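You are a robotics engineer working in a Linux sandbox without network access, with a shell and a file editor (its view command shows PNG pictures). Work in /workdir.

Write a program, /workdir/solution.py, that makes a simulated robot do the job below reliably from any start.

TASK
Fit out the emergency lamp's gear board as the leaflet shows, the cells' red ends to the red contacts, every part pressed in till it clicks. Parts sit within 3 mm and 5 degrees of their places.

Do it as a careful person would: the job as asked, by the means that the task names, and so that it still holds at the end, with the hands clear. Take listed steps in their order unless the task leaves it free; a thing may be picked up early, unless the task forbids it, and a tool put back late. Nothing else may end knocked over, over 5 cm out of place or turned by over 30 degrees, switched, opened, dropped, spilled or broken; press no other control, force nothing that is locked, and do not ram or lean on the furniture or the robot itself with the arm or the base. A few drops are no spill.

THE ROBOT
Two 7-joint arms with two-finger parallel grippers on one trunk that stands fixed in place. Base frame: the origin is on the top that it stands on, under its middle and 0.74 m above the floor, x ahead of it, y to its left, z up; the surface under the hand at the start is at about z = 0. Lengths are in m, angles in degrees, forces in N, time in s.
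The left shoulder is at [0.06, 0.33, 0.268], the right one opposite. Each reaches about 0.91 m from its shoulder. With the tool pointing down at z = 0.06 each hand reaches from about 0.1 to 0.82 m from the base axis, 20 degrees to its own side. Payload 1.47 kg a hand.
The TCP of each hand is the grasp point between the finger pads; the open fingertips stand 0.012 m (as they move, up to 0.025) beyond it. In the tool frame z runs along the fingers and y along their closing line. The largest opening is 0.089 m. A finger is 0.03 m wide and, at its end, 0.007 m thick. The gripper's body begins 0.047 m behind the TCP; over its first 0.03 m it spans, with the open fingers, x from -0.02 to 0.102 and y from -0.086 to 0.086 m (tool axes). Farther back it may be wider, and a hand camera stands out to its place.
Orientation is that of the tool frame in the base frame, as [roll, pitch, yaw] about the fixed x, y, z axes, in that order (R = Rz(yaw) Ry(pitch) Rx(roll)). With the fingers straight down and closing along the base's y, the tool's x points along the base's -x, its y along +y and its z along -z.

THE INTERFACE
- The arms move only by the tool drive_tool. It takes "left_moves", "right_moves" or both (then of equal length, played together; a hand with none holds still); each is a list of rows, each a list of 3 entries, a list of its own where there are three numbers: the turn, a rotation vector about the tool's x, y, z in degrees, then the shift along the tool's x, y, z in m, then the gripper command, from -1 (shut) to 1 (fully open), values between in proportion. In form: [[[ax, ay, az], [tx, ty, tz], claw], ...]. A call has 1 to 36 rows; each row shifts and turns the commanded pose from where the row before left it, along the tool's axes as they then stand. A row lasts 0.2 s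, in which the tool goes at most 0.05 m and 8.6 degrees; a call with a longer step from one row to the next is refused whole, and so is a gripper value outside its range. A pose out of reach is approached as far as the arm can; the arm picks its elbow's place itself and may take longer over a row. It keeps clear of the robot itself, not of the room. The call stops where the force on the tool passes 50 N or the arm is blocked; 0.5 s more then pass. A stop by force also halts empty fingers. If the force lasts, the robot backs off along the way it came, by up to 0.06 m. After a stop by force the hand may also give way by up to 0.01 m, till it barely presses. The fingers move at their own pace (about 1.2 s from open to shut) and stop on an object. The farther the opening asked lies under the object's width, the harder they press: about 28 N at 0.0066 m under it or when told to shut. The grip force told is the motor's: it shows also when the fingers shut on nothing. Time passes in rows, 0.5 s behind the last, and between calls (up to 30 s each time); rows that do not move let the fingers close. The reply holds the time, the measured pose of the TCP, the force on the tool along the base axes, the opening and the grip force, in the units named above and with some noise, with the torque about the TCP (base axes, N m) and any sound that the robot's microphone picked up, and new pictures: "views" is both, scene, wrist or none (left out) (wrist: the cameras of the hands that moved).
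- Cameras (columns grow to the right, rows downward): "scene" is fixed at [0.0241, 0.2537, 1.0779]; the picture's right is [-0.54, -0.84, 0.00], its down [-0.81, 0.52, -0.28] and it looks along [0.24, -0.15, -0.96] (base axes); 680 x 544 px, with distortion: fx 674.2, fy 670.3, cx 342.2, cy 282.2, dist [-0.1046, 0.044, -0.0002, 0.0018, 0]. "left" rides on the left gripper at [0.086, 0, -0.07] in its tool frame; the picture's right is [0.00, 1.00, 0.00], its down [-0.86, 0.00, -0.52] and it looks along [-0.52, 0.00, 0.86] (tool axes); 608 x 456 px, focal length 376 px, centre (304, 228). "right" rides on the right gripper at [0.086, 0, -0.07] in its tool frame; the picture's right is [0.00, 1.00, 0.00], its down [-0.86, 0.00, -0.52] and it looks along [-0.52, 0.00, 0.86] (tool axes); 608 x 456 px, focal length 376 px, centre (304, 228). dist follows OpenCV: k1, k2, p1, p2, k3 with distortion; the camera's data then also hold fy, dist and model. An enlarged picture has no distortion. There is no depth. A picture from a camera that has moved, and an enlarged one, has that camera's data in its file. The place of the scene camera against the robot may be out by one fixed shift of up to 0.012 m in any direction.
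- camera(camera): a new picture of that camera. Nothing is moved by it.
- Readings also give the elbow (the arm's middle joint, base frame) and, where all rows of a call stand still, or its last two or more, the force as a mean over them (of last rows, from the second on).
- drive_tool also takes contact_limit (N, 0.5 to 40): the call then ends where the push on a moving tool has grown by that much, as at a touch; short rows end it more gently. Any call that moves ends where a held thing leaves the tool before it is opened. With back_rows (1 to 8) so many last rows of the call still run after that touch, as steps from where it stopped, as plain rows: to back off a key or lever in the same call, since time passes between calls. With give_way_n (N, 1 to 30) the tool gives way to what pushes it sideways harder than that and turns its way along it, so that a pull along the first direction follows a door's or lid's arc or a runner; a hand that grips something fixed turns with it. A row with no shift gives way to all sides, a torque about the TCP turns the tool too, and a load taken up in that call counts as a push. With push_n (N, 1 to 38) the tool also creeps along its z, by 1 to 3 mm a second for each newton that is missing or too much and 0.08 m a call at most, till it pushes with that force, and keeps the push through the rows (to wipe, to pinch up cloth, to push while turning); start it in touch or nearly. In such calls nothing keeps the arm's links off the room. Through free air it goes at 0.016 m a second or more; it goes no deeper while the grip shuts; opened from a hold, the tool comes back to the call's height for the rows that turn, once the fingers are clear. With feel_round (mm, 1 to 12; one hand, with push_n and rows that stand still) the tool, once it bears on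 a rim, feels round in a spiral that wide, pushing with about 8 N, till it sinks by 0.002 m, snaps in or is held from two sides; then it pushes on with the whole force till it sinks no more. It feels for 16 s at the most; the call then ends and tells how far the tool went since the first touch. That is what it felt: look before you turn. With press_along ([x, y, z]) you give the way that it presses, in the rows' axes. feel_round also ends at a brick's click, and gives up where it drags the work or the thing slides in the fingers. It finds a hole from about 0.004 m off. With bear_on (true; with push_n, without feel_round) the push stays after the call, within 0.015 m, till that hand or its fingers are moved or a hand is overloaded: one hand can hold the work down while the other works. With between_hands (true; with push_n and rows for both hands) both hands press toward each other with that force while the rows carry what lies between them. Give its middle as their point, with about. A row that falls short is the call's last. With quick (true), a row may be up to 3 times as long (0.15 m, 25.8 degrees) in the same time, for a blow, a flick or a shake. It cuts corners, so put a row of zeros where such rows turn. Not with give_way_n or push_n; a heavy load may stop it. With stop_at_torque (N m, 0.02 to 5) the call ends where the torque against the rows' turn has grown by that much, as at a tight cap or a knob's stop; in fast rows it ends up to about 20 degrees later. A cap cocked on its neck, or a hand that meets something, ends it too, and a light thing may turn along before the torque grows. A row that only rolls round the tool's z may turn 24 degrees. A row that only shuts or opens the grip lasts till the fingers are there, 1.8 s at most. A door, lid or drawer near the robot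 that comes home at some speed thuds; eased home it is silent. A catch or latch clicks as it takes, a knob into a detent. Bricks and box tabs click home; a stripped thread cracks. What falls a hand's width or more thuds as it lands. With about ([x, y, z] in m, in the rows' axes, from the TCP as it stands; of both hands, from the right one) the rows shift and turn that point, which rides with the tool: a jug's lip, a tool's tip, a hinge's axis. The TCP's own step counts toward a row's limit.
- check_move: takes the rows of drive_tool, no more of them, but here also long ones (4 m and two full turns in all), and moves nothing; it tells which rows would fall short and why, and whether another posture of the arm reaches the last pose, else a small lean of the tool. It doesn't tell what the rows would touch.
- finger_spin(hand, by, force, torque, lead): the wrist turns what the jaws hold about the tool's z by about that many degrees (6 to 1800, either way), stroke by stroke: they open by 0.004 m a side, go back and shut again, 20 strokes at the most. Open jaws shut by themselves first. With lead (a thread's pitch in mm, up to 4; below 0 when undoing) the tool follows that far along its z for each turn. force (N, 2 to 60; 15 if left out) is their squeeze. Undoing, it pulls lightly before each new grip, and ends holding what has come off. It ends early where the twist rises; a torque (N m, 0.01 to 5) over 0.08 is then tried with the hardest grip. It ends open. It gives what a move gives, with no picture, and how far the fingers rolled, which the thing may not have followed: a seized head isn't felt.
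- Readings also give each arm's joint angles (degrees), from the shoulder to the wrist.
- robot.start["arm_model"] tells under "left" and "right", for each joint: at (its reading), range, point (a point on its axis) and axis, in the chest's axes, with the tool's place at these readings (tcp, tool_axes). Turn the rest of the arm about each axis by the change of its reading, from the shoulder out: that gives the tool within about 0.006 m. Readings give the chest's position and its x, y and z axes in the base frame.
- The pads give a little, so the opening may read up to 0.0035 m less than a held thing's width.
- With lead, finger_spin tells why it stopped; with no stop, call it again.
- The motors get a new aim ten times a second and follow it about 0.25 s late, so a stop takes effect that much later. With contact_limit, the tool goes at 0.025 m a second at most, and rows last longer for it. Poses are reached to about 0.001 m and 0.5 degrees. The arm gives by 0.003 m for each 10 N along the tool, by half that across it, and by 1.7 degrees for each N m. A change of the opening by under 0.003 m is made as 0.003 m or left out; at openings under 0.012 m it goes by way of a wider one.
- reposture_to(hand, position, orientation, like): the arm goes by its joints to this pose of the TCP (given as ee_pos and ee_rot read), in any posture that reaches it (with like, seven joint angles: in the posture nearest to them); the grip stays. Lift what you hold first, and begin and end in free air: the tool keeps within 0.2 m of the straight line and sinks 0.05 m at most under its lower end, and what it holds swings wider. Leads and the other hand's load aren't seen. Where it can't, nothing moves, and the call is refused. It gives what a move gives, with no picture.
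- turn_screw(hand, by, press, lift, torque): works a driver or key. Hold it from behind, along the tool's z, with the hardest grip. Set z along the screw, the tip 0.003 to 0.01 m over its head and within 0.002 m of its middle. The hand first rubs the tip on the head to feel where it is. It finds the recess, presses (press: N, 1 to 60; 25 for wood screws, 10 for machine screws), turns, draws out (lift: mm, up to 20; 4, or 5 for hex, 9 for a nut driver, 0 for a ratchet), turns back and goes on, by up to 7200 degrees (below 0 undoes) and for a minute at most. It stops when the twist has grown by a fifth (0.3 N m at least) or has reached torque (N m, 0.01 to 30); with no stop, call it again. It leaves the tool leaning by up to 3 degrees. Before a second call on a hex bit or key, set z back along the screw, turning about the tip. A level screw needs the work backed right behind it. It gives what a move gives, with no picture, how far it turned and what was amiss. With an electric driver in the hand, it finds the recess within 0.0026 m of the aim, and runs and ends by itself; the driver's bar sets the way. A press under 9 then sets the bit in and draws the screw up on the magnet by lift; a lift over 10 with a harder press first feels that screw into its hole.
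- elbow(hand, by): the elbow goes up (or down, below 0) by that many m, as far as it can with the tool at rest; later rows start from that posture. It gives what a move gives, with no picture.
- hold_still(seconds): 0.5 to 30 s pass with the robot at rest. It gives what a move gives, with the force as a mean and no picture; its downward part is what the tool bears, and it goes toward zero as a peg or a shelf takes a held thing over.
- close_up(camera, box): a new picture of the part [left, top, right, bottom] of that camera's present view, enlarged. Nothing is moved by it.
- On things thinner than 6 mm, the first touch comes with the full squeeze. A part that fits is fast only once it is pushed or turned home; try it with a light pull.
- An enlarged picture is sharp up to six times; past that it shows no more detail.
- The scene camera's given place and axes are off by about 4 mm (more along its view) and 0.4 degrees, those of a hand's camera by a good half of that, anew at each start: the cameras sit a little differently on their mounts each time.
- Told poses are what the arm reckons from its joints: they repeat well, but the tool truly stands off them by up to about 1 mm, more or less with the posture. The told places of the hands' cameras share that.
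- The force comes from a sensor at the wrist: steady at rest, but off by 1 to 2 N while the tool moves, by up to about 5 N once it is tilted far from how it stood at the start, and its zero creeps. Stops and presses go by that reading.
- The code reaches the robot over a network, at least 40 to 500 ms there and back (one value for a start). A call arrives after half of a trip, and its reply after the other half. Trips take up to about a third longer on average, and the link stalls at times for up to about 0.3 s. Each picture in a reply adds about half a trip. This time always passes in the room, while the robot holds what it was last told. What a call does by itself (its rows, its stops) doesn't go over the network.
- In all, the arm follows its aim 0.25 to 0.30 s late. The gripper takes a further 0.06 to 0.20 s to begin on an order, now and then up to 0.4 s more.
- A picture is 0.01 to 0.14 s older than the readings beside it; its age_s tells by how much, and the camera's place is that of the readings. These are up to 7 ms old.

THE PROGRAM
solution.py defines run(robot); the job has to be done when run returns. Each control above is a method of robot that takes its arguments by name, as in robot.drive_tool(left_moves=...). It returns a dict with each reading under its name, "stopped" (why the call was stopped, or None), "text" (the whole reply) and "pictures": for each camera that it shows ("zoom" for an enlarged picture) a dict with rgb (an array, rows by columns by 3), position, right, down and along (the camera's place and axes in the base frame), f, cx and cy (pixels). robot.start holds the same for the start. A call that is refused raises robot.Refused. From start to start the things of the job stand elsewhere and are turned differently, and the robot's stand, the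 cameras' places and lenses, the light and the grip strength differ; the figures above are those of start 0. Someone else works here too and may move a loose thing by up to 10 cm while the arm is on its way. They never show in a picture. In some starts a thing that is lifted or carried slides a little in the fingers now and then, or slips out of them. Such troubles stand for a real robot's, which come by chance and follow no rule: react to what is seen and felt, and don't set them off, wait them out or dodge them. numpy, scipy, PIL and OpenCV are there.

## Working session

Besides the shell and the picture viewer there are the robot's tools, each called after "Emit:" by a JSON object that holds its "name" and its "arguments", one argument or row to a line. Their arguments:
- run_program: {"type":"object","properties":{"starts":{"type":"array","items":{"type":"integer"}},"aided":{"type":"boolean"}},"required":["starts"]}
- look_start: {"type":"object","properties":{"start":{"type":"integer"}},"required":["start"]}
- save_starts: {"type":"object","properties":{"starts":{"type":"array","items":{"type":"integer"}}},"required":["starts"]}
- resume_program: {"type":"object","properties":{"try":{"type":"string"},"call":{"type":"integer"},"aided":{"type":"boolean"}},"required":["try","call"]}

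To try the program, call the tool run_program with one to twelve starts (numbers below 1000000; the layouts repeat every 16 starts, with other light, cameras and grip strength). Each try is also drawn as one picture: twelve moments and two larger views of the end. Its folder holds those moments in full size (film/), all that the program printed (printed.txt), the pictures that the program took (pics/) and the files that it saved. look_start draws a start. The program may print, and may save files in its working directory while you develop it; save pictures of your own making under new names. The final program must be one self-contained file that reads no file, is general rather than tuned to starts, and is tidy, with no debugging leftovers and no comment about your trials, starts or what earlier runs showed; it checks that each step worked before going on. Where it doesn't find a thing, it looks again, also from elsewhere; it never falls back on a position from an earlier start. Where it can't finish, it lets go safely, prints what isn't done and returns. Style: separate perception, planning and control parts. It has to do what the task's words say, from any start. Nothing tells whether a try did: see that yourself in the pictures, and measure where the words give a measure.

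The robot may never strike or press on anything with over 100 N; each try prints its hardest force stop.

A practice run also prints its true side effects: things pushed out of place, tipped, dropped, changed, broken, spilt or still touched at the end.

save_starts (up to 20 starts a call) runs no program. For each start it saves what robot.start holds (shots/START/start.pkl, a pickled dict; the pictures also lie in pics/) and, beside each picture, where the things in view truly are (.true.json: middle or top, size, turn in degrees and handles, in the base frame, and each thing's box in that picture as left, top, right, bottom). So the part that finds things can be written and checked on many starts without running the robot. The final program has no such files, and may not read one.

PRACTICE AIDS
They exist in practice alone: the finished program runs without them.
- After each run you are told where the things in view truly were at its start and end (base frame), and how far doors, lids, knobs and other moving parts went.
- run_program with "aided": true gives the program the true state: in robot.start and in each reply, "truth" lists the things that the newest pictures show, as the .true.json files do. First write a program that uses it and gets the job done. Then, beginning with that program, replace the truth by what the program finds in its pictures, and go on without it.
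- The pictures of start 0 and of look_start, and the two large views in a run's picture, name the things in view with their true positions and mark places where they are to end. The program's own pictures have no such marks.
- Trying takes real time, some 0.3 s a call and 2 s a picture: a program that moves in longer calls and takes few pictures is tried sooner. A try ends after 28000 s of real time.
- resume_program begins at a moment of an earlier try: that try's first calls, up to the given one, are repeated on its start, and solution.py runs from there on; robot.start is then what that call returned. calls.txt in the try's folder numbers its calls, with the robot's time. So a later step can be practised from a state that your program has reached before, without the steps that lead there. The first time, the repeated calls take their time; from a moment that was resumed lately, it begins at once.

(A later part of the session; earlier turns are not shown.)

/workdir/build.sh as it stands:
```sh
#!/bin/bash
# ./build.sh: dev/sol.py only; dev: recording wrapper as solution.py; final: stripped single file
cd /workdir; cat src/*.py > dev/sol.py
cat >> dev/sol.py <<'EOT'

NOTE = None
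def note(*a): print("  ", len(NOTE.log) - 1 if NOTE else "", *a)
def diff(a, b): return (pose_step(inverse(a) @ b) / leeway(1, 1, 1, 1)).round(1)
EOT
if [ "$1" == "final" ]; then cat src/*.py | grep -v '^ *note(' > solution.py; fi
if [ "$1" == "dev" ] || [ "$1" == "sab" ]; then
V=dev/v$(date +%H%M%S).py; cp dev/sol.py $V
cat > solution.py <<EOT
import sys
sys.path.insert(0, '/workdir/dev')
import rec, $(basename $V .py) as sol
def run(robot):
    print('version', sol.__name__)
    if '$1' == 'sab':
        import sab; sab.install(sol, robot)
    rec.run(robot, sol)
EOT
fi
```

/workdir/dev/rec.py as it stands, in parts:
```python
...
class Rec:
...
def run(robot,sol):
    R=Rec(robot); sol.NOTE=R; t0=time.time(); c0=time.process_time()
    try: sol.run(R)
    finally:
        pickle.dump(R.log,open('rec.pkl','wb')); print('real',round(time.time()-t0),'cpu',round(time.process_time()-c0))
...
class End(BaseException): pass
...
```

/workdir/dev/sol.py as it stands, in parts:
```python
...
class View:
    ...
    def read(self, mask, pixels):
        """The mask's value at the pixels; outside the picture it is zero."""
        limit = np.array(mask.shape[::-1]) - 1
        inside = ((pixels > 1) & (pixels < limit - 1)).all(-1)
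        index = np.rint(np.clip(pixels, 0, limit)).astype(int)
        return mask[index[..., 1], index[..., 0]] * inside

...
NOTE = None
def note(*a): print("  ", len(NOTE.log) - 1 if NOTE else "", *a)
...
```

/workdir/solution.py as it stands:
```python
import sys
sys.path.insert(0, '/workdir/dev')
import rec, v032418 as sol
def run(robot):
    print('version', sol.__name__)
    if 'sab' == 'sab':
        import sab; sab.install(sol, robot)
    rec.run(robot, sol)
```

```bash
cd /workdir && cat src/60_job.py; cat dev/rec.py dev/sab.py dev/ed.py
```

```text
# =============================================================================
# The job
# =============================================================================

TRIES_PER_STEP = 20
VIEWS_PER_SEARCH = 24
MOST_PRESSES = 3
HOVER = 6 * MM  # over the height at which a part may first meet the board
FIRM_PUSH, GENTLE_PUSH = 40, 12  # newtons


class Job:
    """Works through the leaflet's steps, trying a step afresh whenever something goes wrong in it."""

    def __init__(self, robot):
        self.arms = [Arm(robot, side) for side in SIDES]
        self.bench = Bench([np.zeros(3)] + [arm.chain.shoulder for arm in self.arms])
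        self.planner = Planner(self.bench, self.arms, robot.start["pictures"]["scene"]["position"])
        self.active = self.arms[0]  # the arm that moved last
        self.in_seat = False        # the present step's part lies in its seat
        self.may_detour = True      # it has not been set down for a better grasp yet
        self.lost = None            # it may lie anyhow near this pose
        self.clicks_before = 0
        self.silent_presses = 0

    @property
    def clicked(self):
        return sum(arm.clicks for arm in self.arms) > self.clicks_before

    def run(self):
        for arm in self.arms:
            self.bench.take_in(arm.first_view(), self.planner.robot_balls(arm))
        for number, seat in enumerate(SEATS, 1):
            if not self.do_step(seat):
                print("Not done:", ", ".join(left.kind.name for left in SEATS[number - 1:]))
                break
            print(f"{number}. The {seat.kind.name} is home.")
        self.withdraw()

    def withdraw(self):
        """Sets down what is still held and takes the hands away."""
        for _ in range(3):
            try:
                self.free_hands()
                self.park(self.active)
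                return
            except Setback as setback:
                print(f"Setback in withdrawing: {setback}.")

    def do_step(self, seat):
        self.in_seat, self.may_detour, self.lost, self.silent_presses = False, True, None, 0
        self.clicks_before = sum(arm.clicks for arm in self.arms)
        for _ in range(TRIES_PER_STEP):
            try:
                self.free_hands()
                self.find_board()
                if not self.in_seat:
                    self.bring(seat)
                if self.in_seat:
                    self.press_home(seat)
                    self.bench.note_step_done()
                    return True
            except Setback as setback:
                print(f"Setback with the {seat.kind.name}: {setback}.")
                note("at")
                if isinstance(setback, Dropped):
                    self.lose(setback.thing)
        return False

    def lose(self, thing):
        """Notes that the present step's part may lie anyhow near where it last was."""
        self.bench.give_up(thing)
        self.lost, self.in_seat, self.may_detour = thing, False, True

    # ----- getting about and looking -----

    def park(self, arm):
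        if arm.at_work:
            arm.rise()
            arm.travel(self.planner.route(arm, self.planner.parked[arm]))
            arm.at_work = False

    def go(self, arm, joints):
        self.park(self.planner.other(arm))
        self.active, arm.at_work = arm, True
        arm.rise()
        if joint_travel(arm.joints, joints) > 0.5 * DEG:
            arm.travel(self.planner.route(arm, joints))

    def look(self, arm, busy_with=()):
        view = arm.look()
        self.bench.take_in(view, self.planner.robot_balls(arm), busy_with)
        return view

    def search(self, found, interest=1.0):
        """Looks where the bench has been seen least, till something is found. Tells whether it was."""
        for _ in range(VIEWS_PER_SEARCH):
            choice = not found() and self.planner.search_view(self.bench.worth_searching() * interest)
            if not choice:
                break
            arm, joints = choice
            self.go(arm, joints)
            arm.set_opening(FULL_OPENING)
            self.look(arm)
            note("search", arm.side, [(t.kind.name[:4], round(float(t.trust), 1)) for t in self.bench.loose if t.kind is SEATS[self.bench.steps_done].kind])
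        return bool(found())

    def find_board(self):
        if not self.bench.leaflet_seen and self.bench.steps_done == 0:
            self.search(lambda: self.bench.leaflet_seen, nearness([0.45, 0, 0], [0.1, 0.35, 1]))
        if not self.search(lambda: self.bench.board, nearness([0.28, 0, 0], 0.25)):
            raise Setback("the board is nowhere to be seen")

    def calibrate(self, arm):
        """Finds how the arm's camera truly sits, by looking at the board from three sides."""
        if arm.calibrated:
            return
        views = []
        for joints in self.planner.views_round(arm, self.bench.board.place, 0.26):
            self.go(arm, joints)
            arm.set_opening(FULL_OPENING)
            before = self.bench.board
            views.append(self.look(arm))
            if not self.bench.board or norm(self.bench.board.place - before.place) > 12 * MM:
                raise Setback("the board has moved")
        if len(views) == 3:
            arm.mount = calibrated_mount(views, self.bench.board)
            note("mount", diff(CAMERA_MOUNT, arm.mount))
        arm.calibrated = True

    # ----- fetching a part -----

    def bring(self, seat):
        """Takes a part to its seat, or to where it can be grasped better."""
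        fallen = self.lost and self.find_fallen()
        if fallen and self.bench.lies_in(seat, fallen) and self.silent_presses < MOST_PRESSES:
            self.bench.loose.remove(fallen)
            self.in_seat = True
            return
        transfer = self.line_up(seat, fallen)
        self.pick_up(transfer)
        self.go(transfer.arm, transfer.over_goal)
        if transfer.to_seat:
            self.put_in(transfer.arm, seat)
        else:
            self.set_down(transfer.arm, transfer.goal)
            self.may_detour = False

    def find_fallen(self):
        """Looks from several sides at where the part was lost. Gives the part, or None."""
        lost, target = self.lost, self.lost.place * [1, 1, 0] + [0, 0, 0.02]
        rounds = {arm: self.planner.views_round(arm, target, 0.22) for arm in self.arms}
        arm = max(self.arms, key=lambda arm: len(rounds[arm]) + 0.5 * (arm is self.active))
        self.calibrate(arm)
        views = []
        for joints in rounds[arm]:
            self.go(arm, joints)
            arm.set_opening(FULL_OPENING)
            views.append(self.look(arm, [lost]))
        if not self.bench.board:
            raise Setback("the board has moved")
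        self.lost = None
        fallen = self.bench.take_in_fallen(views, lost) if views else None
        note("found", lost.kind.name, (lost.place / MM).round(), fallen and ((fallen.place / MM).round(1), round(tilt_of(fallen.pose) / DEG), round(fallen.trust, 2)))
        return fallen

    def find_part(self, kind):
        """Searches the bench till a part of this kind is known; failing that, picks a place for a closer look."""
        if not self.search(lambda: self.bench.parts(kind) and self.bench.board):
            missing, self.bench.missing = self.bench.missing, None
            if not missing and self.bench.board:
                missing = Thing(kind, self.bench.board.pose @ shift(self.planner.random.choice([-0.06, 0.06])))
            if missing:
                self.lose(replace(missing, kind=kind))
                self.bench.missing = None
            raise Setback("it is nowhere to be seen")

    def line_up(self, seat, fallen):
        """Goes over a part and plans anew by what shows there, till a hand is over its grasp.

        A fallen part is known better from its several views, so the hand goes for it at once.
        """
        earlier = list(self.bench.loose)
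        for _ in range(6):
            self.find_part(seat.kind)
            things = [fallen] if fallen else self.bench.parts(seat.kind)
            transfer = TransferSearch(self.planner, seat).best(things, self.may_detour)
            if not transfer:
                for thing in things:
                    self.bench.give_up(thing)
                raise Setback("no grasp reaches it")
            arm, thing = transfer.arm, transfer.grasp.thing
            if thing not in earlier and arm.is_near(transfer.entry) and arm.is_in(transfer.over_part):
                return transfer
            note("plan", arm.side, (thing.place / MM).round(), (transfer.over_part / DEG).round(), round(transfer.cost, 1))
            self.calibrate(arm)
            self.go(arm, transfer.over_part)
            arm.set_opening(transfer.opening)
            if fallen:
                return transfer
            earlier = list(self.bench.loose)
            self.look(arm)
            if thing in self.bench.loose:
                note("not there")
                self.bench.give_up(thing)
        raise Setback("it can't be made out")

    def pick_up(self, transfer):
        arm, grasp, thing = transfer.arm, transfer.grasp, transfer.grasp.thing
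        note("pick", arm.side, (thing.place / MM).round(1), round(heading_of(thing.pose) / DEG), round(tilt_of(thing.pose) / DEG), round(thing.trust, 2), "lean", round(grasp.lean / DEG), "cost", round(transfer.cost, 1), transfer.to_seat)
        arm.move(at_carry_height(transfer.entry, transfer.opening))
        arm.set_opening(transfer.opening)
        self.planner.failed_grasps.append(grasp.pose)
        if thing.is_perched:
            self.lost = thing
        self.bench.loose.remove(thing)
        try:
            seen = self.grip(transfer)
        except Setback:
            self.bench.give_up(thing) if self.lost else self.bench.loose.append(thing)
            raise
        self.planner.failed_grasps.pop()
        self.lost = None
        arm.load = replace(seen, pose=between_pads(inverse(arm.pose) @ seen.pose, inverse(grasp.hold)))
        arm.rise()

    def grip(self, transfer):
        """Goes down round the part and shuts the fingers on it. Gives the part as it was seen between them."""
        arm, grasp, thing = transfer.arm, transfer.grasp, transfer.grasp.thing
        arm.slide_to(transfer.entry, grasp.pose)
        seen = part_in(arm.look_closely(thing.corners), thing, self.bench.things_besides(thing))
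        if seen.trust < 0.45 or (np.abs((seen.place - thing.place) @ arm.pose[:3, :3]) > np.array([6, 3, 4]) * MM).any():
            raise Setback("it is not between the fingers")
        arm.set_opening(SHUT)
        if not -4 * MM < arm.width - grasp.width < 1.5 * MM:
            width = arm.width
            arm.set_opening(transfer.opening)
            raise Setback(f"the fingers closed to {width / MM:.1f} mm, not to {grasp.width / MM:.1f} mm")
        return seen

    def set_down(self, arm, goal):
        arm.move(goal @ inverse(arm.load.pose), stride=3 * MM, contact=3)
        self.bench.give_up(arm.let_go())
        arm.set_opening(min(arm.width + 10 * MM, FULL_OPENING))
        arm.rise()
        self.look(arm)

    def free_hands(self):
        """Sets a part that is still in the fingers down on bare table."""
        arm = self.active
        if arm.load:
            goal, joints = self.planner.resting_place(arm)
            self.go(arm, joints)
            self.set_down(arm, goal)

    # ----- putting it in -----

    def tool_at_seat(self, arm, seat):
        return upright_over(self.bench.board.pose @ seat.pose, arm.held) @ inverse(arm.load.pose)

    def put_in(self, arm, seat):
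        """Lowers the held part till its seat guides it, and lets go of it there.

        Where it catches, the seat's lead-in has pushed it the right way, so the next attempt aims that way.
        """
        kind, nudge = seat.kind, np.zeros(3)
        for attempt in range(5):
            self.hold_over(arm, seat)
            target = self.sight_seat(arm, seat)
            aim = shift(*nudge) @ target
            arm.move(raised(aim, kind.lead_in + HOVER / 2), contact=6)
            arm.move(raised(aim, kind.let_go_at), stride=2 * MM, contact=4)
            note("touch", diff(target, arm.pose), arm.force)
            if arm.height_over(target) > kind.lead_in + 4 * MM:
                self.lost = Thing(kind, self.bench.board.pose @ seat.pose)
                raise Setback("something lies in its way")
            if kind.guided_from < arm.height_over(target) < kind.lead_in + 1.5 * MM:
                arm.wiggle()
                note("wiggled", diff(target, arm.pose), arm.force)
            if kind.guided_from < arm.height_over(target) < kind.guided_from + 1.5 * MM:
                arm.move(raised(arm.aim, kind.let_go_at - arm.height_over(target)), stride=1 * MM, contact=6)
                note("on", diff(target, arm.pose), arm.force)
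            if kind.guided_from < arm.height_over(target) and attempt > 2:
                arm.feel_in()
                note("felt", diff(target, arm.pose))
            if arm.height_over(target) <= kind.guided_from or self.clicked:
                arm.let_go()
                self.in_seat, self.silent_presses = True, 0
                return
            nudge = np.clip(place_of(arm.pose) - place_of(target), -2 * MM, 2 * MM) * [1, 1, 0]
            arm.rise()
        raise Setback("it doesn't go into its seat")

    def hold_over(self, arm, seat):
        """Brings the held part over its seat, by what a view of both shows."""
        for _ in range(3):
            arm.load = load_in(self.look(arm, [arm.held]), arm.load)
            if not self.bench.board:
                raise Setback("the board has moved")
            target = raised(self.tool_at_seat(arm, seat), seat.kind.let_go_at)
            joints = self.planner.posture_over(arm, target)
            if arm.is_near(target) and arm.is_in(joints):
                break
            self.go(arm, joints)
        arm.move(at_carry_height(target, arm.width, arm.load))

    def sight_seat(self, arm, seat):
        """Takes a close view of the held part from just over its seat. Gives the tool's pose that has it home."""
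        corners = seat.kind.shape.corners
        arm.move(raised(self.tool_at_seat(arm, seat), seat.kind.lead_in + HOVER), stride=5 * MM, contact=4)
        surroundings = apply(self.bench.board.pose @ seat.pose, corners + np.sign(corners) * [12 * MM, 12 * MM, 0])
        view = arm.look_closely(np.r_[apply(arm.held.pose, corners), surroundings])
        arm.load = load_in(view, arm.load)
        board = fit([view], self.bench.board, leeway(1, 0.3, 0.15, 0.3), 2 * MM, [arm.held])
        note("board", round(board.trust, 2), diff(self.bench.board.pose, board.pose))
        if board.trust < 0.5:
            self.bench.lose_board()
            raise Setback("the board has moved")
        self.bench.board = board
        return self.tool_at_seat(arm, seat)

    def press_home(self, seat):
        """Presses the part with the shut fingertips till it clicks, and checks where it sits."""
        def seated():
            return Thing(seat.kind, self.bench.board.pose @ seat.pose)

        top = apply(seated().pose, [0, 0, seat.kind.shape.size[2] / 2])
        arm, tool, joints = self.planner.press_posture(self.active, top)
        self.go(arm, joints)
        arm.set_opening(SHUT)
        before = seated()
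        self.look(arm, [before])
        if not self.bench.board or gap_between(seated().pose, before.pose)[0] > 12 * MM:
            raise Setback("the board has moved")
        tool = shift(*(seated().place - before.place)) @ tool
        arm.move(raised(tool, 14 * MM))
        arm.move(raised(tool, -3 * MM), stride=4 * MM, contact=3)
        height = arm.height_over(tool)
        note("top", round(height / MM, 1))
        if -2 * MM < height < seat.kind.guided_from + 2 * MM:
            arm.press(GENTLE_PUSH if self.clicked else FIRM_PUSH, height + 4 * MM)
        height = arm.height_over(tool)
        arm.rise(10 * MM)
        view = self.look(arm, [seated()])
        if not self.bench.board:
            raise Setback("the board has moved")
        seen = fit([view], seated(), leeway(1, 0.5, 1, 2), 2 * MM, [self.bench.board])
        note("check", round(seen.trust, 2), diff(seated().pose, seen.pose), round(height / MM, 1), self.clicked)
        if self.clicked:
            return
        self.silent_presses += 1
        in_place = seen.trust > 0.6 and norm(seen.place - seated().place) < 2 * MM
        if not in_place or self.silent_presses >= MOST_PRESSES and abs(height) > 1 * MM:
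            self.lose(seated())
            raise Setback("it is not in its seat")
        if self.silent_presses < MOST_PRESSES:
            raise Setback("it has not clicked")


def run(robot):
    Job(robot).run()
import pickle,copy,time,glob,cv2,numpy as np
def strip(r):
    r=dict(r); r['pictures']={k:{a:b for a,b in p.items() if a!='rgb'} for k,p in (r.get('pictures') or {}).items()}; return r
class Rec:
    def __init__(s,robot): s.r=robot; s.start=robot.start; s.Refused=robot.Refused; s.log=[('start',{},strip(robot.start))]
    def __getattr__(s,name):
        f=getattr(s.r,name)
        def call(**k):
            t0=time.time()
            try: r=f(**k)
            except s.Refused as e: s.log.append((name,k,str(e))); raise
            s.log.append((name,k,dict(strip(r),wall=time.time()-t0))); return r
        return call
def run(robot,sol):
    R=Rec(robot); sol.NOTE=R; t0=time.time(); c0=time.process_time()
    try: sol.run(R)
    finally:
        pickle.dump(R.log,open('rec.pkl','wb')); print('real',round(time.time()-t0),'cpu',round(time.process_time()-c0))
def folder(n):
    n=str(n).split('.'); return glob.glob(f'/workdir/runs/{int(n[0]):03d}_start'+(n[1] if len(n)>1 else '*'))[0]
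def picfile(n,i,log,k):
    if i==0: return f'{folder(n)}/pics/000_{k}.png'
    files=sorted(glob.glob(folder(n)+'/pics/*.png'),key=lambda f:int(f.split('/')[-1].split('_')[0]))[3:]
    return files[sum(len(e[2]['pictures']) for e in log[1:i] if isinstance(e[2],dict))]
def reply(n,i,log):
    r=copy.deepcopy(log[i][2])
    for k,p in r['pictures'].items(): p['rgb']=cv2.imread(picfile(n,i,log,k))[:,:,::-1].copy()
    return r
def getlog(n): return pickle.load(open(glob.glob(folder(n)+'/**/rec.pkl',recursive=True)[0],'rb'))
class End(BaseException): pass
class Replay:
    class Refused(Exception): pass
    def __init__(s,n,stop=10**9): s.n=n; s.all=getlog(n); s.log=s.all[:1]; s.start=reply(n,0,s.all); s.stop=stop
    def __getattr__(s,name):
        def call(**k):
            i=len(s.log)
            if i>=min(s.stop,len(s.all)) or s.all[i][0]!=name: raise End((i,name))
            s.log.append(s.all[i])
            if isinstance(s.all[i][2],str): raise s.Refused(s.all[i][2])
            return reply(s.n,i,s.all)
        return call
"""dev only: lets parts fall at random places, to practise finding and fetching them again"""
import numpy as np, rec
def install(sol, robot, p=0.75, most=1):
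    rnd=np.random.default_rng(int(abs(robot.start['left_ee_pos'][0])*1e4+abs(robot.start['right_ee_pos'][1])*1e7)); count={}
    def drop(arm, way):
        pose=arm.held; w=arm.width
        arm.load=None; arm.opening=w+0.006
        arm._drive([sol.shift(*way*(k+1))@arm.aim for k in range(3)])
        arm.rise(); arm.set_opening(0.0)
        sol.note("SAB dropped", pose.kind.name, (pose.place*1000).round())
        raise sol.Dropped(pose)
    def due(job,share):
        k=job.bench.steps_done
        if count.get(k,0)<most and rnd.random()<p*share: count[k]=count.get(k,0)+1; return True
    def way(): a=rnd.uniform(0,6.28); return np.array([np.cos(a),np.sin(a),0])*rnd.uniform(0,0.02)
    put_in, pick_up = sol.Job.put_in, sol.Job.pick_up
    def new_pick(job, transfer):
        pick_up(job, transfer)
        if due(job,0.3):
            arm=transfer.arm; arm.move(sol.shift(*way()*2)@arm.aim); drop(arm, way())
    def new_put(job, arm, seat):
        if due(job,1):
            if rnd.random()<0.35:
                job.hold_over(arm, seat); arm.move(sol.raised(job.tool_at_seat(arm, seat), rnd.uniform(seat.kind.lead_in+0.006,0.055)), stride=0.005, contact=4); drop(arm, way()*0)
            inward=sol.unit((job.bench.board.place-arm.held.place)*[1,1,0])
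            arm.move(sol.shift(*(way()*1.5+inward*rnd.uniform(0,0.03)))@arm.aim); drop(arm, way())
        put_in(job, arm, seat)
    sol.Job.put_in, sol.Job.pick_up = new_put, new_pick
G,P,V,B,R,L,C,J='10_geometry.py 20_product.py 30_perception.py 35_bench.py 40_robot.py 45_planner.py 50_control.py 60_job.py'.split()
def sub(f,a,b):
    f='/workdir/src/'+f; s=open(f).read(); assert s.count(a)==1,(f,a,s.count(a)); open(f,'w').write(s.replace(a,b))
def cut(f,a,b,new):
    f='/workdir/src/'+f; s=open(f).read(); assert s.count(a)==1,(f,a,s.count(a)); i=s.index(a); j=s.index(b,i) if b else len(s); open(f,'w').write(s[:i]+new+s[j:])
```

```bash
cd /workdir && cat dev/t21.py dev/flib.py dev/mkcase.py dev/t8.py dev/plib.py dev/rp.py dev/calls.py; ls data | head -80; ls runs | tail -20; df -h /workdir | tail -1
```

```text
from flib import *
sol.note=lambda *a: print('     ',*a,end=' ')
ims=[]; show='-s' in sys.argv
for f in sorted(sum([glob.glob('/workdir/data/fall_'+a+'*') for a in sys.argv[1:] if a!='-s'],[])):
    d=case(f); t0=time.time(); r=FallenSearch(d['views'],d['lost'],d['others']).best(); T=d['true']
    e=(r.place-T['centre'])*1000 if r and T else np.zeros(3)
    print(f[19:-4],d['kind'].name[:8],'true',T and ((np.array(T['centre'])*1000).round(),T['yaw'],T['tilt']),'got',r and (e.round(1),round(heading_of(r.pose)/DEG),round(tilt_of(r.pose)/DEG)),round(time.time()-t0,1),'BAD' if not r or norm(e)>2.5 or d['kind'] is not CELL and abs(tilt_of(r.pose)/DEG-T['tilt'])>6 else '')
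    if show:
        for v in d['views']:
            c=np.clip(v.project(np.array(T['centre']) if T else d['lost'].place).astype(int),90,[518,366])
            ims.append(rp.draw(sol,v,[r] if r else [],1.5,d['others'])[int(c[1]*1.5)-135:int(c[1]*1.5)+135,int(c[0]*1.5)-135:int(c[0]*1.5)+135])
if show: sheet(ims,6)
from plib import *
import glob,rp,sol
KINDS={s.kind.name:s.kind for s in SEATS}
TRUE={v.name:k for k,v in NAMES.items()}
def case(f):
    d=pickle.load(open(f,'rb')); vs=[]
    for x in d['views']:
        v=View.__new__(View); v.__dict__.update(x); v.image=v.image.astype(np.float32); v.masks=colour_masks(v.image); vs.append(v)
    d['views']=vs; d['kind']=KINDS[d['kind']]; d['lost']=Thing(d['kind'],d['lost'])
    d['others']=[Thing(KINDS.get(n) or board_after(d['steps']),p,t) for n,p,t in d['others']]
    T=[t for t in d['truth'] if t['name']==TRUE[d['kind'].name]]
    board=d['others'][0]
    T=[t for t in T if not any(s.kind is d['kind'] and norm(apply(board.pose,place_of(s.pose))-t['centre'])<0.004 for s in SEATS[:d['steps']])]
    d['true']=min(T,key=lambda t:norm((t['centre']-d['lost'].place)[:2]),default=None)
    return d
"""cases for locate_fallen straight from a run's log"""
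from plib import *
import rec,re
for n in sys.argv[1:]:
    log=rec.getlog(n); mounts={}; steps=0
    class R: start=rec.reply(n,0,log)
    job=Job(R)
    side=lambda c: log[c][1].get('hand') or ('left' if 'left_moves' in log[c][1] else 'right')
    for line in open(rec.folder(n)+'/printed.txt'):
        w=line.split()
        if 'is home' in line: steps+=1
        if len(w)>1 and w[1]=='mount': mounts[side(int(w[0]))]=CAMERA_MOUNT@step_pose(np.array(re.findall(r'-?\d+\.\d*',line),float)*leeway(1,1,1,1))
        if len(w)>1 and w[1]=='found' and int(w[0])<700:
            c=int(w[0]); arm=job.arms[SIDES.index(side(c))]; arm.mount=mounts[arm.side]; arm.calibrated=True
            idx=[i for i in range(c-12,c+1) if isinstance(log[i][2],dict) and arm.side in log[i][2]['pictures']][-3:]
            vs=[]; [arm.balance.take_in(rec.reply(n,i,log)["pictures"][arm.side]["rgb"]) for i in idx]
            for i in idx:
                r=rec.reply(n,i,log); [a._read(r) for a in job.arms]; v=arm._view(r['pictures'][arm.side]); v.block_where(lambda e,p: behind_balls(job.planner.robot_balls(arm),e,p)); vs.append(v)
            T=r['truth']; allT={}
            for e in log[:c+1]:
                if isinstance(e[2],dict):
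                    for t in e[2].get('truth') or []:
                        if t['name']=='gear board': tb=t
            board=replace(true_things([tb])[0],kind=board_after(steps))
            for v in vs:
                if v.share_shown(board)>0.2: board=fit([v],board,leeway(2,.3,.2,1),3*MM)
            kind=SEATS[steps].kind; place=np.array(re.findall(r'-?\d+\.\d*',line)[:3],float)*MM
            others=[board]+[t for t in true_things(T) if not t.kind.is_board and t.kind is not kind and board.distance(t.place)>0.02]
            pack=lambda t:(t.kind.name,t.pose,t.trust); out=[]
            for v in vs:
                d=dict(v.__dict__); d['image']=d['image'].astype(np.float16); del d['masks']; out.append(d)
            pickle.dump(dict(views=out,kind=kind.name,steps=steps,lost=shift(*place),others=[pack(t) for t in others],truth=T,run=n),open(f'/workdir/data/fall_{n}_{c:04d}.pkl','wb'))
from plib import *
from truths import truth
class R:
    def __init__(s,n): s.start=pickle.load(open(f'/workdir/shots/{n}/start.pkl','rb'))
for n in map(int,sys.argv[1:]):
    t0=time.time(); job=Job(R(n)); P=job.planner; b=job.bench
    for arm in job.arms: b.take_in(arm.first_view(),P.robot_balls(arm))
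    print('start',n,round(time.time()-t0,1),b.walls,b.leaflet_seen,b.board and desc(b.board),[(t.kind.name[:6],round(t.trust,2)) for t in b.loose])
    if n==0: print({a.side:(P.parked[a]/DEG).round() for a in job.arms},[P.room(a,P.parked[a][None],finger_balls(0.088)) for a in job.arms])
    T=true_things(truth(n)); b.board=[t for t in T if t.kind.is_board][0]; b.loose=[t for t in T if not t.kind.is_board]
    L=[t for t in truth(n) if t['name']=='leaflet'][0]; b.leaflet=LEAFLET.moved(shift(*L['centre'][:2])@turn('z',0.)@shift(-0.0965)); b.walls[1]=max(0.52,max(t.place[1] for t in T)+0.1)
    for a in job.arms:
        t0=time.time(); r=P.route(a,P.parked[a]); a.joints=r[-1]; a.at_work=False; print('  park',a.side,len(r),round(time.time()-t0,2))
    b.bare[:]=(MAP[...,0]>0.08)&(MAP[...,0]<0.44); again=False
    while b.steps_done<13:
        seat=SEATS[b.steps_done]
        t0=time.time()
        if not b.parts(seat.kind): b.note_step_done(); continue
        tr=TransferSearch(P,seat).best(b.parts(seat.kind),not again)
        if not tr: print('   NONE',seat.kind.name,[t.place for t in b.parts(seat.kind)],round(time.time()-t0,1)); b.loose.remove(b.parts(seat.kind)[0]); b.note_step_done(); continue
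        t1=time.time(); a=tr.arm; P.other(a).joints=P.parked[P.other(a)]; P.other(a).pose=P.other(a).chain.tool(P.other(a).joints)
        DBG=(a,tr)
        a.width=tr.opening; r1=P.route(a,tr.over_part); a.joints=tr.over_part; a.pose=a.chain.tool(a.joints); a.load=Thing(seat.kind,inverse(tr.grasp.hold)); a.width=tr.grasp.width
        r2=P.route(a,tr.over_goal); a.joints=tr.over_goal; a.pose=a.chain.tool(a.joints); a.load=None
        print(f"   {seat.kind.name[:10]:10s} {a.side:5s} seat {tr.to_seat} lean {tr.grasp.lean/DEG:4.0f} gcost {tr.grasp.cost:.1f} cost {tr.cost:.1f} op {(tr.opening-tr.grasp.width)/MM:.0f} t {t1-t0:.1f} {time.time()-t1:.1f} routes {len(r1)} {len(r2)}",(tr.over_part/DEG).round().astype(int),(tr.over_goal/DEG).round().astype(int),'SIDLE %s %s'%((place_of(tr.grasp.pose)*1000).round(),norm(place_of(tr.grasp.pose)[:2]-[.06,.33]).round(3)) if norm(place_of(tr.entry)-place_of(tr.grasp.pose))>0.01 else '')
        b.loose.remove(tr.grasp.thing); again=not tr.to_seat
        if again: b.loose.append(Thing(seat.kind,tr.goal,1)); print('      staged',tr.goal[:3,3]); continue
        a.aim=tr.goal@tr.grasp.hold; pa,tool,_=P.press_posture(a,apply(b.board.pose@seat.pose,[0,0,seat.kind.shape.size[2]/2]))
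        if pa is not a or tilt_of(tool)<179*DEG or abs(wrap(heading_of(tool)-heading_of(a.aim)))>0.1: print('      press',pa.side,180-tilt_of(tool)/DEG,wrap(heading_of(tool)-heading_of(a.aim))/DEG)
        b.note_step_done()
import pickle,time,sys,json
sys.path.insert(0,'/workdir/dev')
from sol import *
BOARD=board_after(0)
np.set_printoptions(precision=4,suppress=True,linewidth=200)
def tool_of(r,h): return make_pose(Rotation.from_euler('xyz',r[h+'_ee_rot'],degrees=True),r[h+'_ee_pos'])
def mkview(r,h,corr=np.eye(4),key=None):
    p=r['pictures'][key] if key else list(r['pictures'].values())[0]
    v=View(p,r[h+'_ee_pos'],CAMERA_MOUNT@corr,np.ones(3,np.float32)); v.rgb=p['rgb']; v.hand=h; v.truth=r.get('truth')
    v.free&=~v.outline(finger_solids(r[h+'_gripper_width']),v.tool,int(max(2,1.5*MM*v.focal/0.11)) if corr[0,3]==0 else 2)
    return v
def load(name,corr=None):
    return [(i,t,mkview(r,h,corr[h] if corr else np.eye(4))) for i,(t,h,r) in enumerate(pickle.load(open('/workdir/data/'+name,'rb'))) if r.get('pictures')]
def overlay(v,things,sc=1.5,others=(),label=True):
    im=v.rgb[:,:,::-1].copy(); im[~v.free]=im[~v.free]//2+np.uint8([40,0,40])
    im=cv2.resize(im,None,fx=sc,fy=sc,interpolation=cv2.INTER_CUBIC)
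    for t in things:
        idx=visible_edges(v,t.kind.shape,t.pose,others)
        if len(idx):
            m,d,_=edge_misfit(v,t.kind.shape,t.pose,idx,1*MM)
            for u,ok in zip((v.project(apply(t.pose,t.kind.shape.edges[idx,0]))+0.5)*sc-0.5,abs(m)<3*d):
                cv2.circle(im,(int(u[0]*16),int(u[1]*16)),12,(0,255,255) if ok else (255,0,255),-1,cv2.LINE_AA,4)
        u=v.project(t.place)*sc
        if label: cv2.putText(im,f'{t.kind.name[:8]} {t.trust:.2f}',(int(u[0])+10,int(u[1])-10),0,0.45,(255,255,255),1)
    return im
def sheet(ims,cols,name='a'):
    ims=list(ims)
    while len(ims)%cols: ims.append(ims[0]*0)
    cv2.imwrite(f'/workdir/pics/{name}.png',np.vstack([np.hstack(ims[i:i+cols]) for i in range(0,len(ims),cols)]))
def desc(t): return f"{t.kind.name[:14]:14s} {(t.place*1000).round(1)} yaw {heading_of(t.pose)/DEG:.1f} tilt {tilt_of(t.pose)/DEG:.1f} trust {t.trust:.2f}"
NAMES={'battery cell':CELL,'cell clamp bar':CLAMP_BAR,'charger module':CHARGER,'plug-in relay':RELAY,'mains fuse':MAINS_FUSE,'battery fuse':BATTERY_FUSE,'test button cap':BUTTON_CAP,'medium terminal block':MEDIUM_BLOCK,'wide terminal block':WIDE_BLOCK,'narrow terminal block':NARROW_BLOCK,'gear board':BOARD}
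def true_things(T):
    out=[]
    for t in T:
        k=NAMES.get(t['name'])
        if k is None: continue
        c=list(t['centre'])
        if k is BOARD: c[2]=0
        out.append(Thing(k,shift(*c)@turn('z',t['yaw']*DEG+(np.pi/2 if k is CLAMP_BAR and t['size'][0]<t['size'][1] else 0)),1))
    return out
def start_views():
    from truths import truth
    for s in range(36):
        r=pickle.load(open(f'/workdir/shots/{s}/start.pkl','rb'))
        for h in SIDES:
            v=mkview(r,h,key=h); v.truth=truth(s); yield f'{s}{h[0]}',v
"""replay helpers: rp.views(run, calls) re-runs the recorded version and keeps each fit's (call, view, before, after, others)"""
import sys,io,importlib,rec,pickle,cv2,numpy as np
sys.path.insert(0,'/workdir/dev')
def replay(n,stop=10**9,hook=None,quiet=True,module=None):
    sol=importlib.import_module(module or open(rec.folder(n)+'/printed.txt').readline().split()[1])
    R=rec.Replay(n,stop); sol.NOTE=R; job=sol.Job(R); fits=[]
    old=sol.fit
    def fit(views,thing,lee,reach,others=(),*aa,**k):
        r=old(views,thing,lee,reach,others,*aa,**k); fits.append((len(R.log)-1,views[-1],thing,r,list(others))); del fits[:-400]; return r
    sol.fit=fit
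    if hook: hook(sol,job,R)
    if quiet: sys.stdout=io.StringIO()
    try: job.run()
    except rec.End as e: pass
    sys.stdout=sys.__stdout__; sol.fit=old
    return sol,job,fits
def draw(sol,v,things,sc=1.5,others=()):
    im=v.image[:,:,::-1].clip(0,255).astype(np.uint8).copy(); im[~v.free]=im[~v.free]//2+np.uint8([40,0,40])
    im=cv2.resize(im,None,fx=sc,fy=sc,interpolation=cv2.INTER_CUBIC)
    for t in things:
        idx=sol.visible_edges(v,t.kind.shape,t.pose,[o for o in list(others)+list(things) if o is not t])
        if len(idx):
            m,d,_=sol.edge_misfit(v,t.kind.shape,t.pose,idx,0.001)
            for u,ok in zip((v.project(sol.apply(t.pose,t.kind.shape.edges[idx,0]))+0.5)*sc-0.5,abs(m)<3*d):
                cv2.circle(im,(int(u[0]*16),int(u[1]*16)),20,(0,255,255) if ok else (255,0,255),-1,cv2.LINE_AA,4)
        u=v.project(t.place)*sc
        cv2.putText(im,f'{t.kind.name[:8]} {t.trust:.2f}',(int(u[0])+10,int(u[1])-10),0,0.5,(255,255,255),1)
    return im
def sheet(ims,cols,name='a'):
    ims=list(ims)
    while len(ims)%cols: ims.append(ims[0]*0)
    cv2.imwrite(f'/workdir/pics/{name}.png',np.vstack([np.hstack(ims[i:i+cols]) for i in range(0,len(ims),cols)]))
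import rec,sys,numpy as np
np.set_printoptions(suppress=True,linewidth=200)
n=sys.argv[1]; a,b=int(sys.argv[2]),int(sys.argv[3]); name=sys.argv[4] if len(sys.argv)>4 else None
log=rec.getlog(n)
for i in range(a,min(b+1,len(log))):
    f,k,r=log[i]
    side=k.get('hand') or k.get('camera') or ('left' if 'left_moves' in k else 'right')
    rows=k.get(side+'_moves'); d=f"{len(rows)} rows {(np.sum([x[1] for x in rows],0)*1000).round(1)} claw {rows[0][2]:.2f} {({a:b for a,b in k.items() if 'moves' not in a}) or ''}" if rows else str(np.round(k.get('like',[]),0))
    if not isinstance(r,dict): print(i,f,side,d,np.round(k.get('position',0),3),'REFUSED',r); continue
    if side+'_ee_pos' not in r: print(i,f,k); continue
    extra=r['text'].split('time_s')[0].strip().replace('\n',' | ')
    T=[(t['centre'],t['yaw'],t['tilt']) for t in r.get('truth') or [] if name and name in t['name']]
    print(i,f[:5],side[0],d,'t',r['time_s'],(np.array(r[side+'_ee_pos'])*1000).round(1),'w',r[side+'_gripper_width'],'gf',r[side+'_gripper_force'],'F',r[side+'_contact_force'],r.get('heard') or '',extra[:170],T or '')
board4.pkl
boardfit.pkl
edge.pkl
fall_26.0_0050.pkl
fall_26.0_0071.pkl
fall_26.0_0157.pkl
fall_26.0_0181.pkl
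fall_26.0_0203.pkl
fall_26.0_0224.pkl
fall_26.0_0293.pkl
fall_26.10_0040.pkl
fall_26.10_0111.pkl
fall_26.11_0039.pkl
fall_26.13_0038.pkl
fall_26.13_0109.pkl
fall_26.13_0212.pkl
fall_26.13_0283.pkl
fall_26.13_0348.pkl
fall_26.1_0036.pkl
fall_26.6_0039.pkl
fall_26.6_0134.pkl
fall_26.6_0154.pkl
fall_26.6_0176.pkl
fall_26.6_0194.pkl
fall_26.6_0213.pkl
fall_26.6_0287.pkl
fall_26.6_0321.pkl
fall_26.6_0377.pkl
fall_26.6_0397.pkl
fall_26.6_0416.pkl
fall_26.6_0574.pkl
fall_26.6_0595.pkl
fall_26.6_0655.pkl
fall_26.8_0159.pkl
fall_26.8_0218.pkl
fall_26.8_0278.pkl
fingers.pkl
fits_21.pkl
fits_22.1.pkl
fits_22.6.pkl
guard.pkl
he14.pkl
old
parts4.pkl
phys14.pkl
tray6.pkl
trunk.pkl
views_21.pkl
views_22.1.pkl
views_22.6.pkl
020_start14
021_start14
022_start1
022_start6
023_start0
023_start2
023_start3
023_start4
023_start5
023_start7
024_start12
025_start12
026_start0
026_start1
026_start10
026_start11
026_start13
026_start2
026_start6
026_start8
/dev/vda        252G  3.5G   78G   5% /
```

```bash
cd /workdir && python - <<'EOF'
import re
s=open('build.sh').read()
s=s.replace('''def note(*a): print("  ", len(NOTE.log) - 1 if NOTE else "", *a)''','''def note(*a): print("  ", len(NOTE.log) - 1 if NOTE else "", *a, file=getattr(NOTE, "__dict__", {}).get("notes"), flush=True)''')
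open('build.sh','w').write(s)
s=open('dev/rec.py').read()
s=s.replace("""            t0=time.time()
            try: r=f(**k)""","""            t0=time.time()
            if len(s.log)>s.cap: raise End('cap')
            try: r=f(**k)""")
s=s.replace("""    R=Rec(robot); sol.NOTE=R; t0=time.time(); c0=time.process_time()
    try: sol.run(R)
    finally:
        pickle.dump(R.log,open('rec.pkl','wb')); print('real',round(time.time()-t0),'cpu',round(time.process_time()-c0))""",
"""    R=Rec(robot); R.cap=cap; R.notes=open('notes.txt','w'); sol.NOTE=R; t0=time.time(); c0=time.process_time()
    import builtins; said=[]
    def say(*a,**k):
        if 'file' in k: return builtins.print(*a,**k)
        builtins.print(*a,file=R.notes,flush=True); said.append(' '.join(map(str,a)))
    sol.print=say
    old=sol.FallenSearch
    class Saving(old):
        def __init__(s,views,lost,others,*a):
            out=[]
            for v in views:
                d=dict(v.__dict__); d['image']=d['image'].astype(np.float16); del d['masks']; out.append(d)
            n=len(R.log)-1; T={}
            for e in R.log[-8:]:
                if isinstance(e[2],dict) and e[2].get('truth'): T=e[2]['truth']
            board=[t for t in others if t.kind.is_board]
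            steps=sum('is home' in x for x in said)
            pickle.dump(dict(views=out,kind=lost.kind.name,steps=steps,lost=lost.pose,others=[(t.kind.name,t.pose,t.trust) for t in others],truth=T),open(f'fall_{n:04d}.pkl','wb'))
            old.__init__(s,views,lost,others,*a)
    sol.FallenSearch=Saving
    try: sol.run(R)
    except End: say('CAPPED')
    finally:
        pickle.dump(R.log,open('rec.pkl','wb')); print('calls',len(R.log),'real',round(time.time()-t0),'cpu',round(time.process_time()-c0),'home',sum('is home' in x for x in said))
        print(' | '.join(x.replace('Setback with the ','') for x in said if 'is home' not in x)[:700])""")
s=s.replace("def run(robot,sol):","def run(robot,sol,cap=1100):")
open('dev/rec.py','w').write(s)
EOF
./build.sh; cd dev; python t21.py 26.13_0348 26.6_0655 26.8_0278 26.13_0283 -s; ls ../runs/026_start6; ls ../runs/026_start6/* | head -20
```

```text
      fallen 1.27 1.0 1.17 26.13_0283 clamp ba true (array([352., 384.,   5.]), 88.0, 0) got (array([-0.2, -0.4,  0.4]), -2, 2) 1.8 
      fallen 0.72 0.96 0.57 26.13_0348 charger  true (array([253.,  43.,  27.]), -77.0, 0) got (array([0.1, 0. , 6. ]), 103, 179) 2.7 BAD
      fallen 0.77 0.77 0.5 26.6_0655 charger  true (array([365., 105.,  27.]), -100.0, 0) got (array([  4.4,   0.2, -12.2]), 82, 107) 2.4 BAD
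      fallen 0.7 0.55 0.61 26.8_0278 charger  true (array([315.,  17.,  27.]), -105.0, 0) got (array([ 2.1, -0.6, -6.3]), 77, 95) 2.5 BAD
calls.txt
film
film.png
pics
printed.txt
rec.pkl
solution.py
../runs/026_start6/calls.txt
../runs/026_start6/film.png
../runs/026_start6/printed.txt
../runs/026_start6/rec.pkl
../runs/026_start6/solution.py

../runs/026_start6/film:
00_0s.png
01_95s.png
02_240s.png
03_647s.png
04_994s.png
05_1509s.png
06_2190s.png
07_2715s.png
08_3345s.png
09_4360s.png
10_5355s.png
11_6261s.png
```

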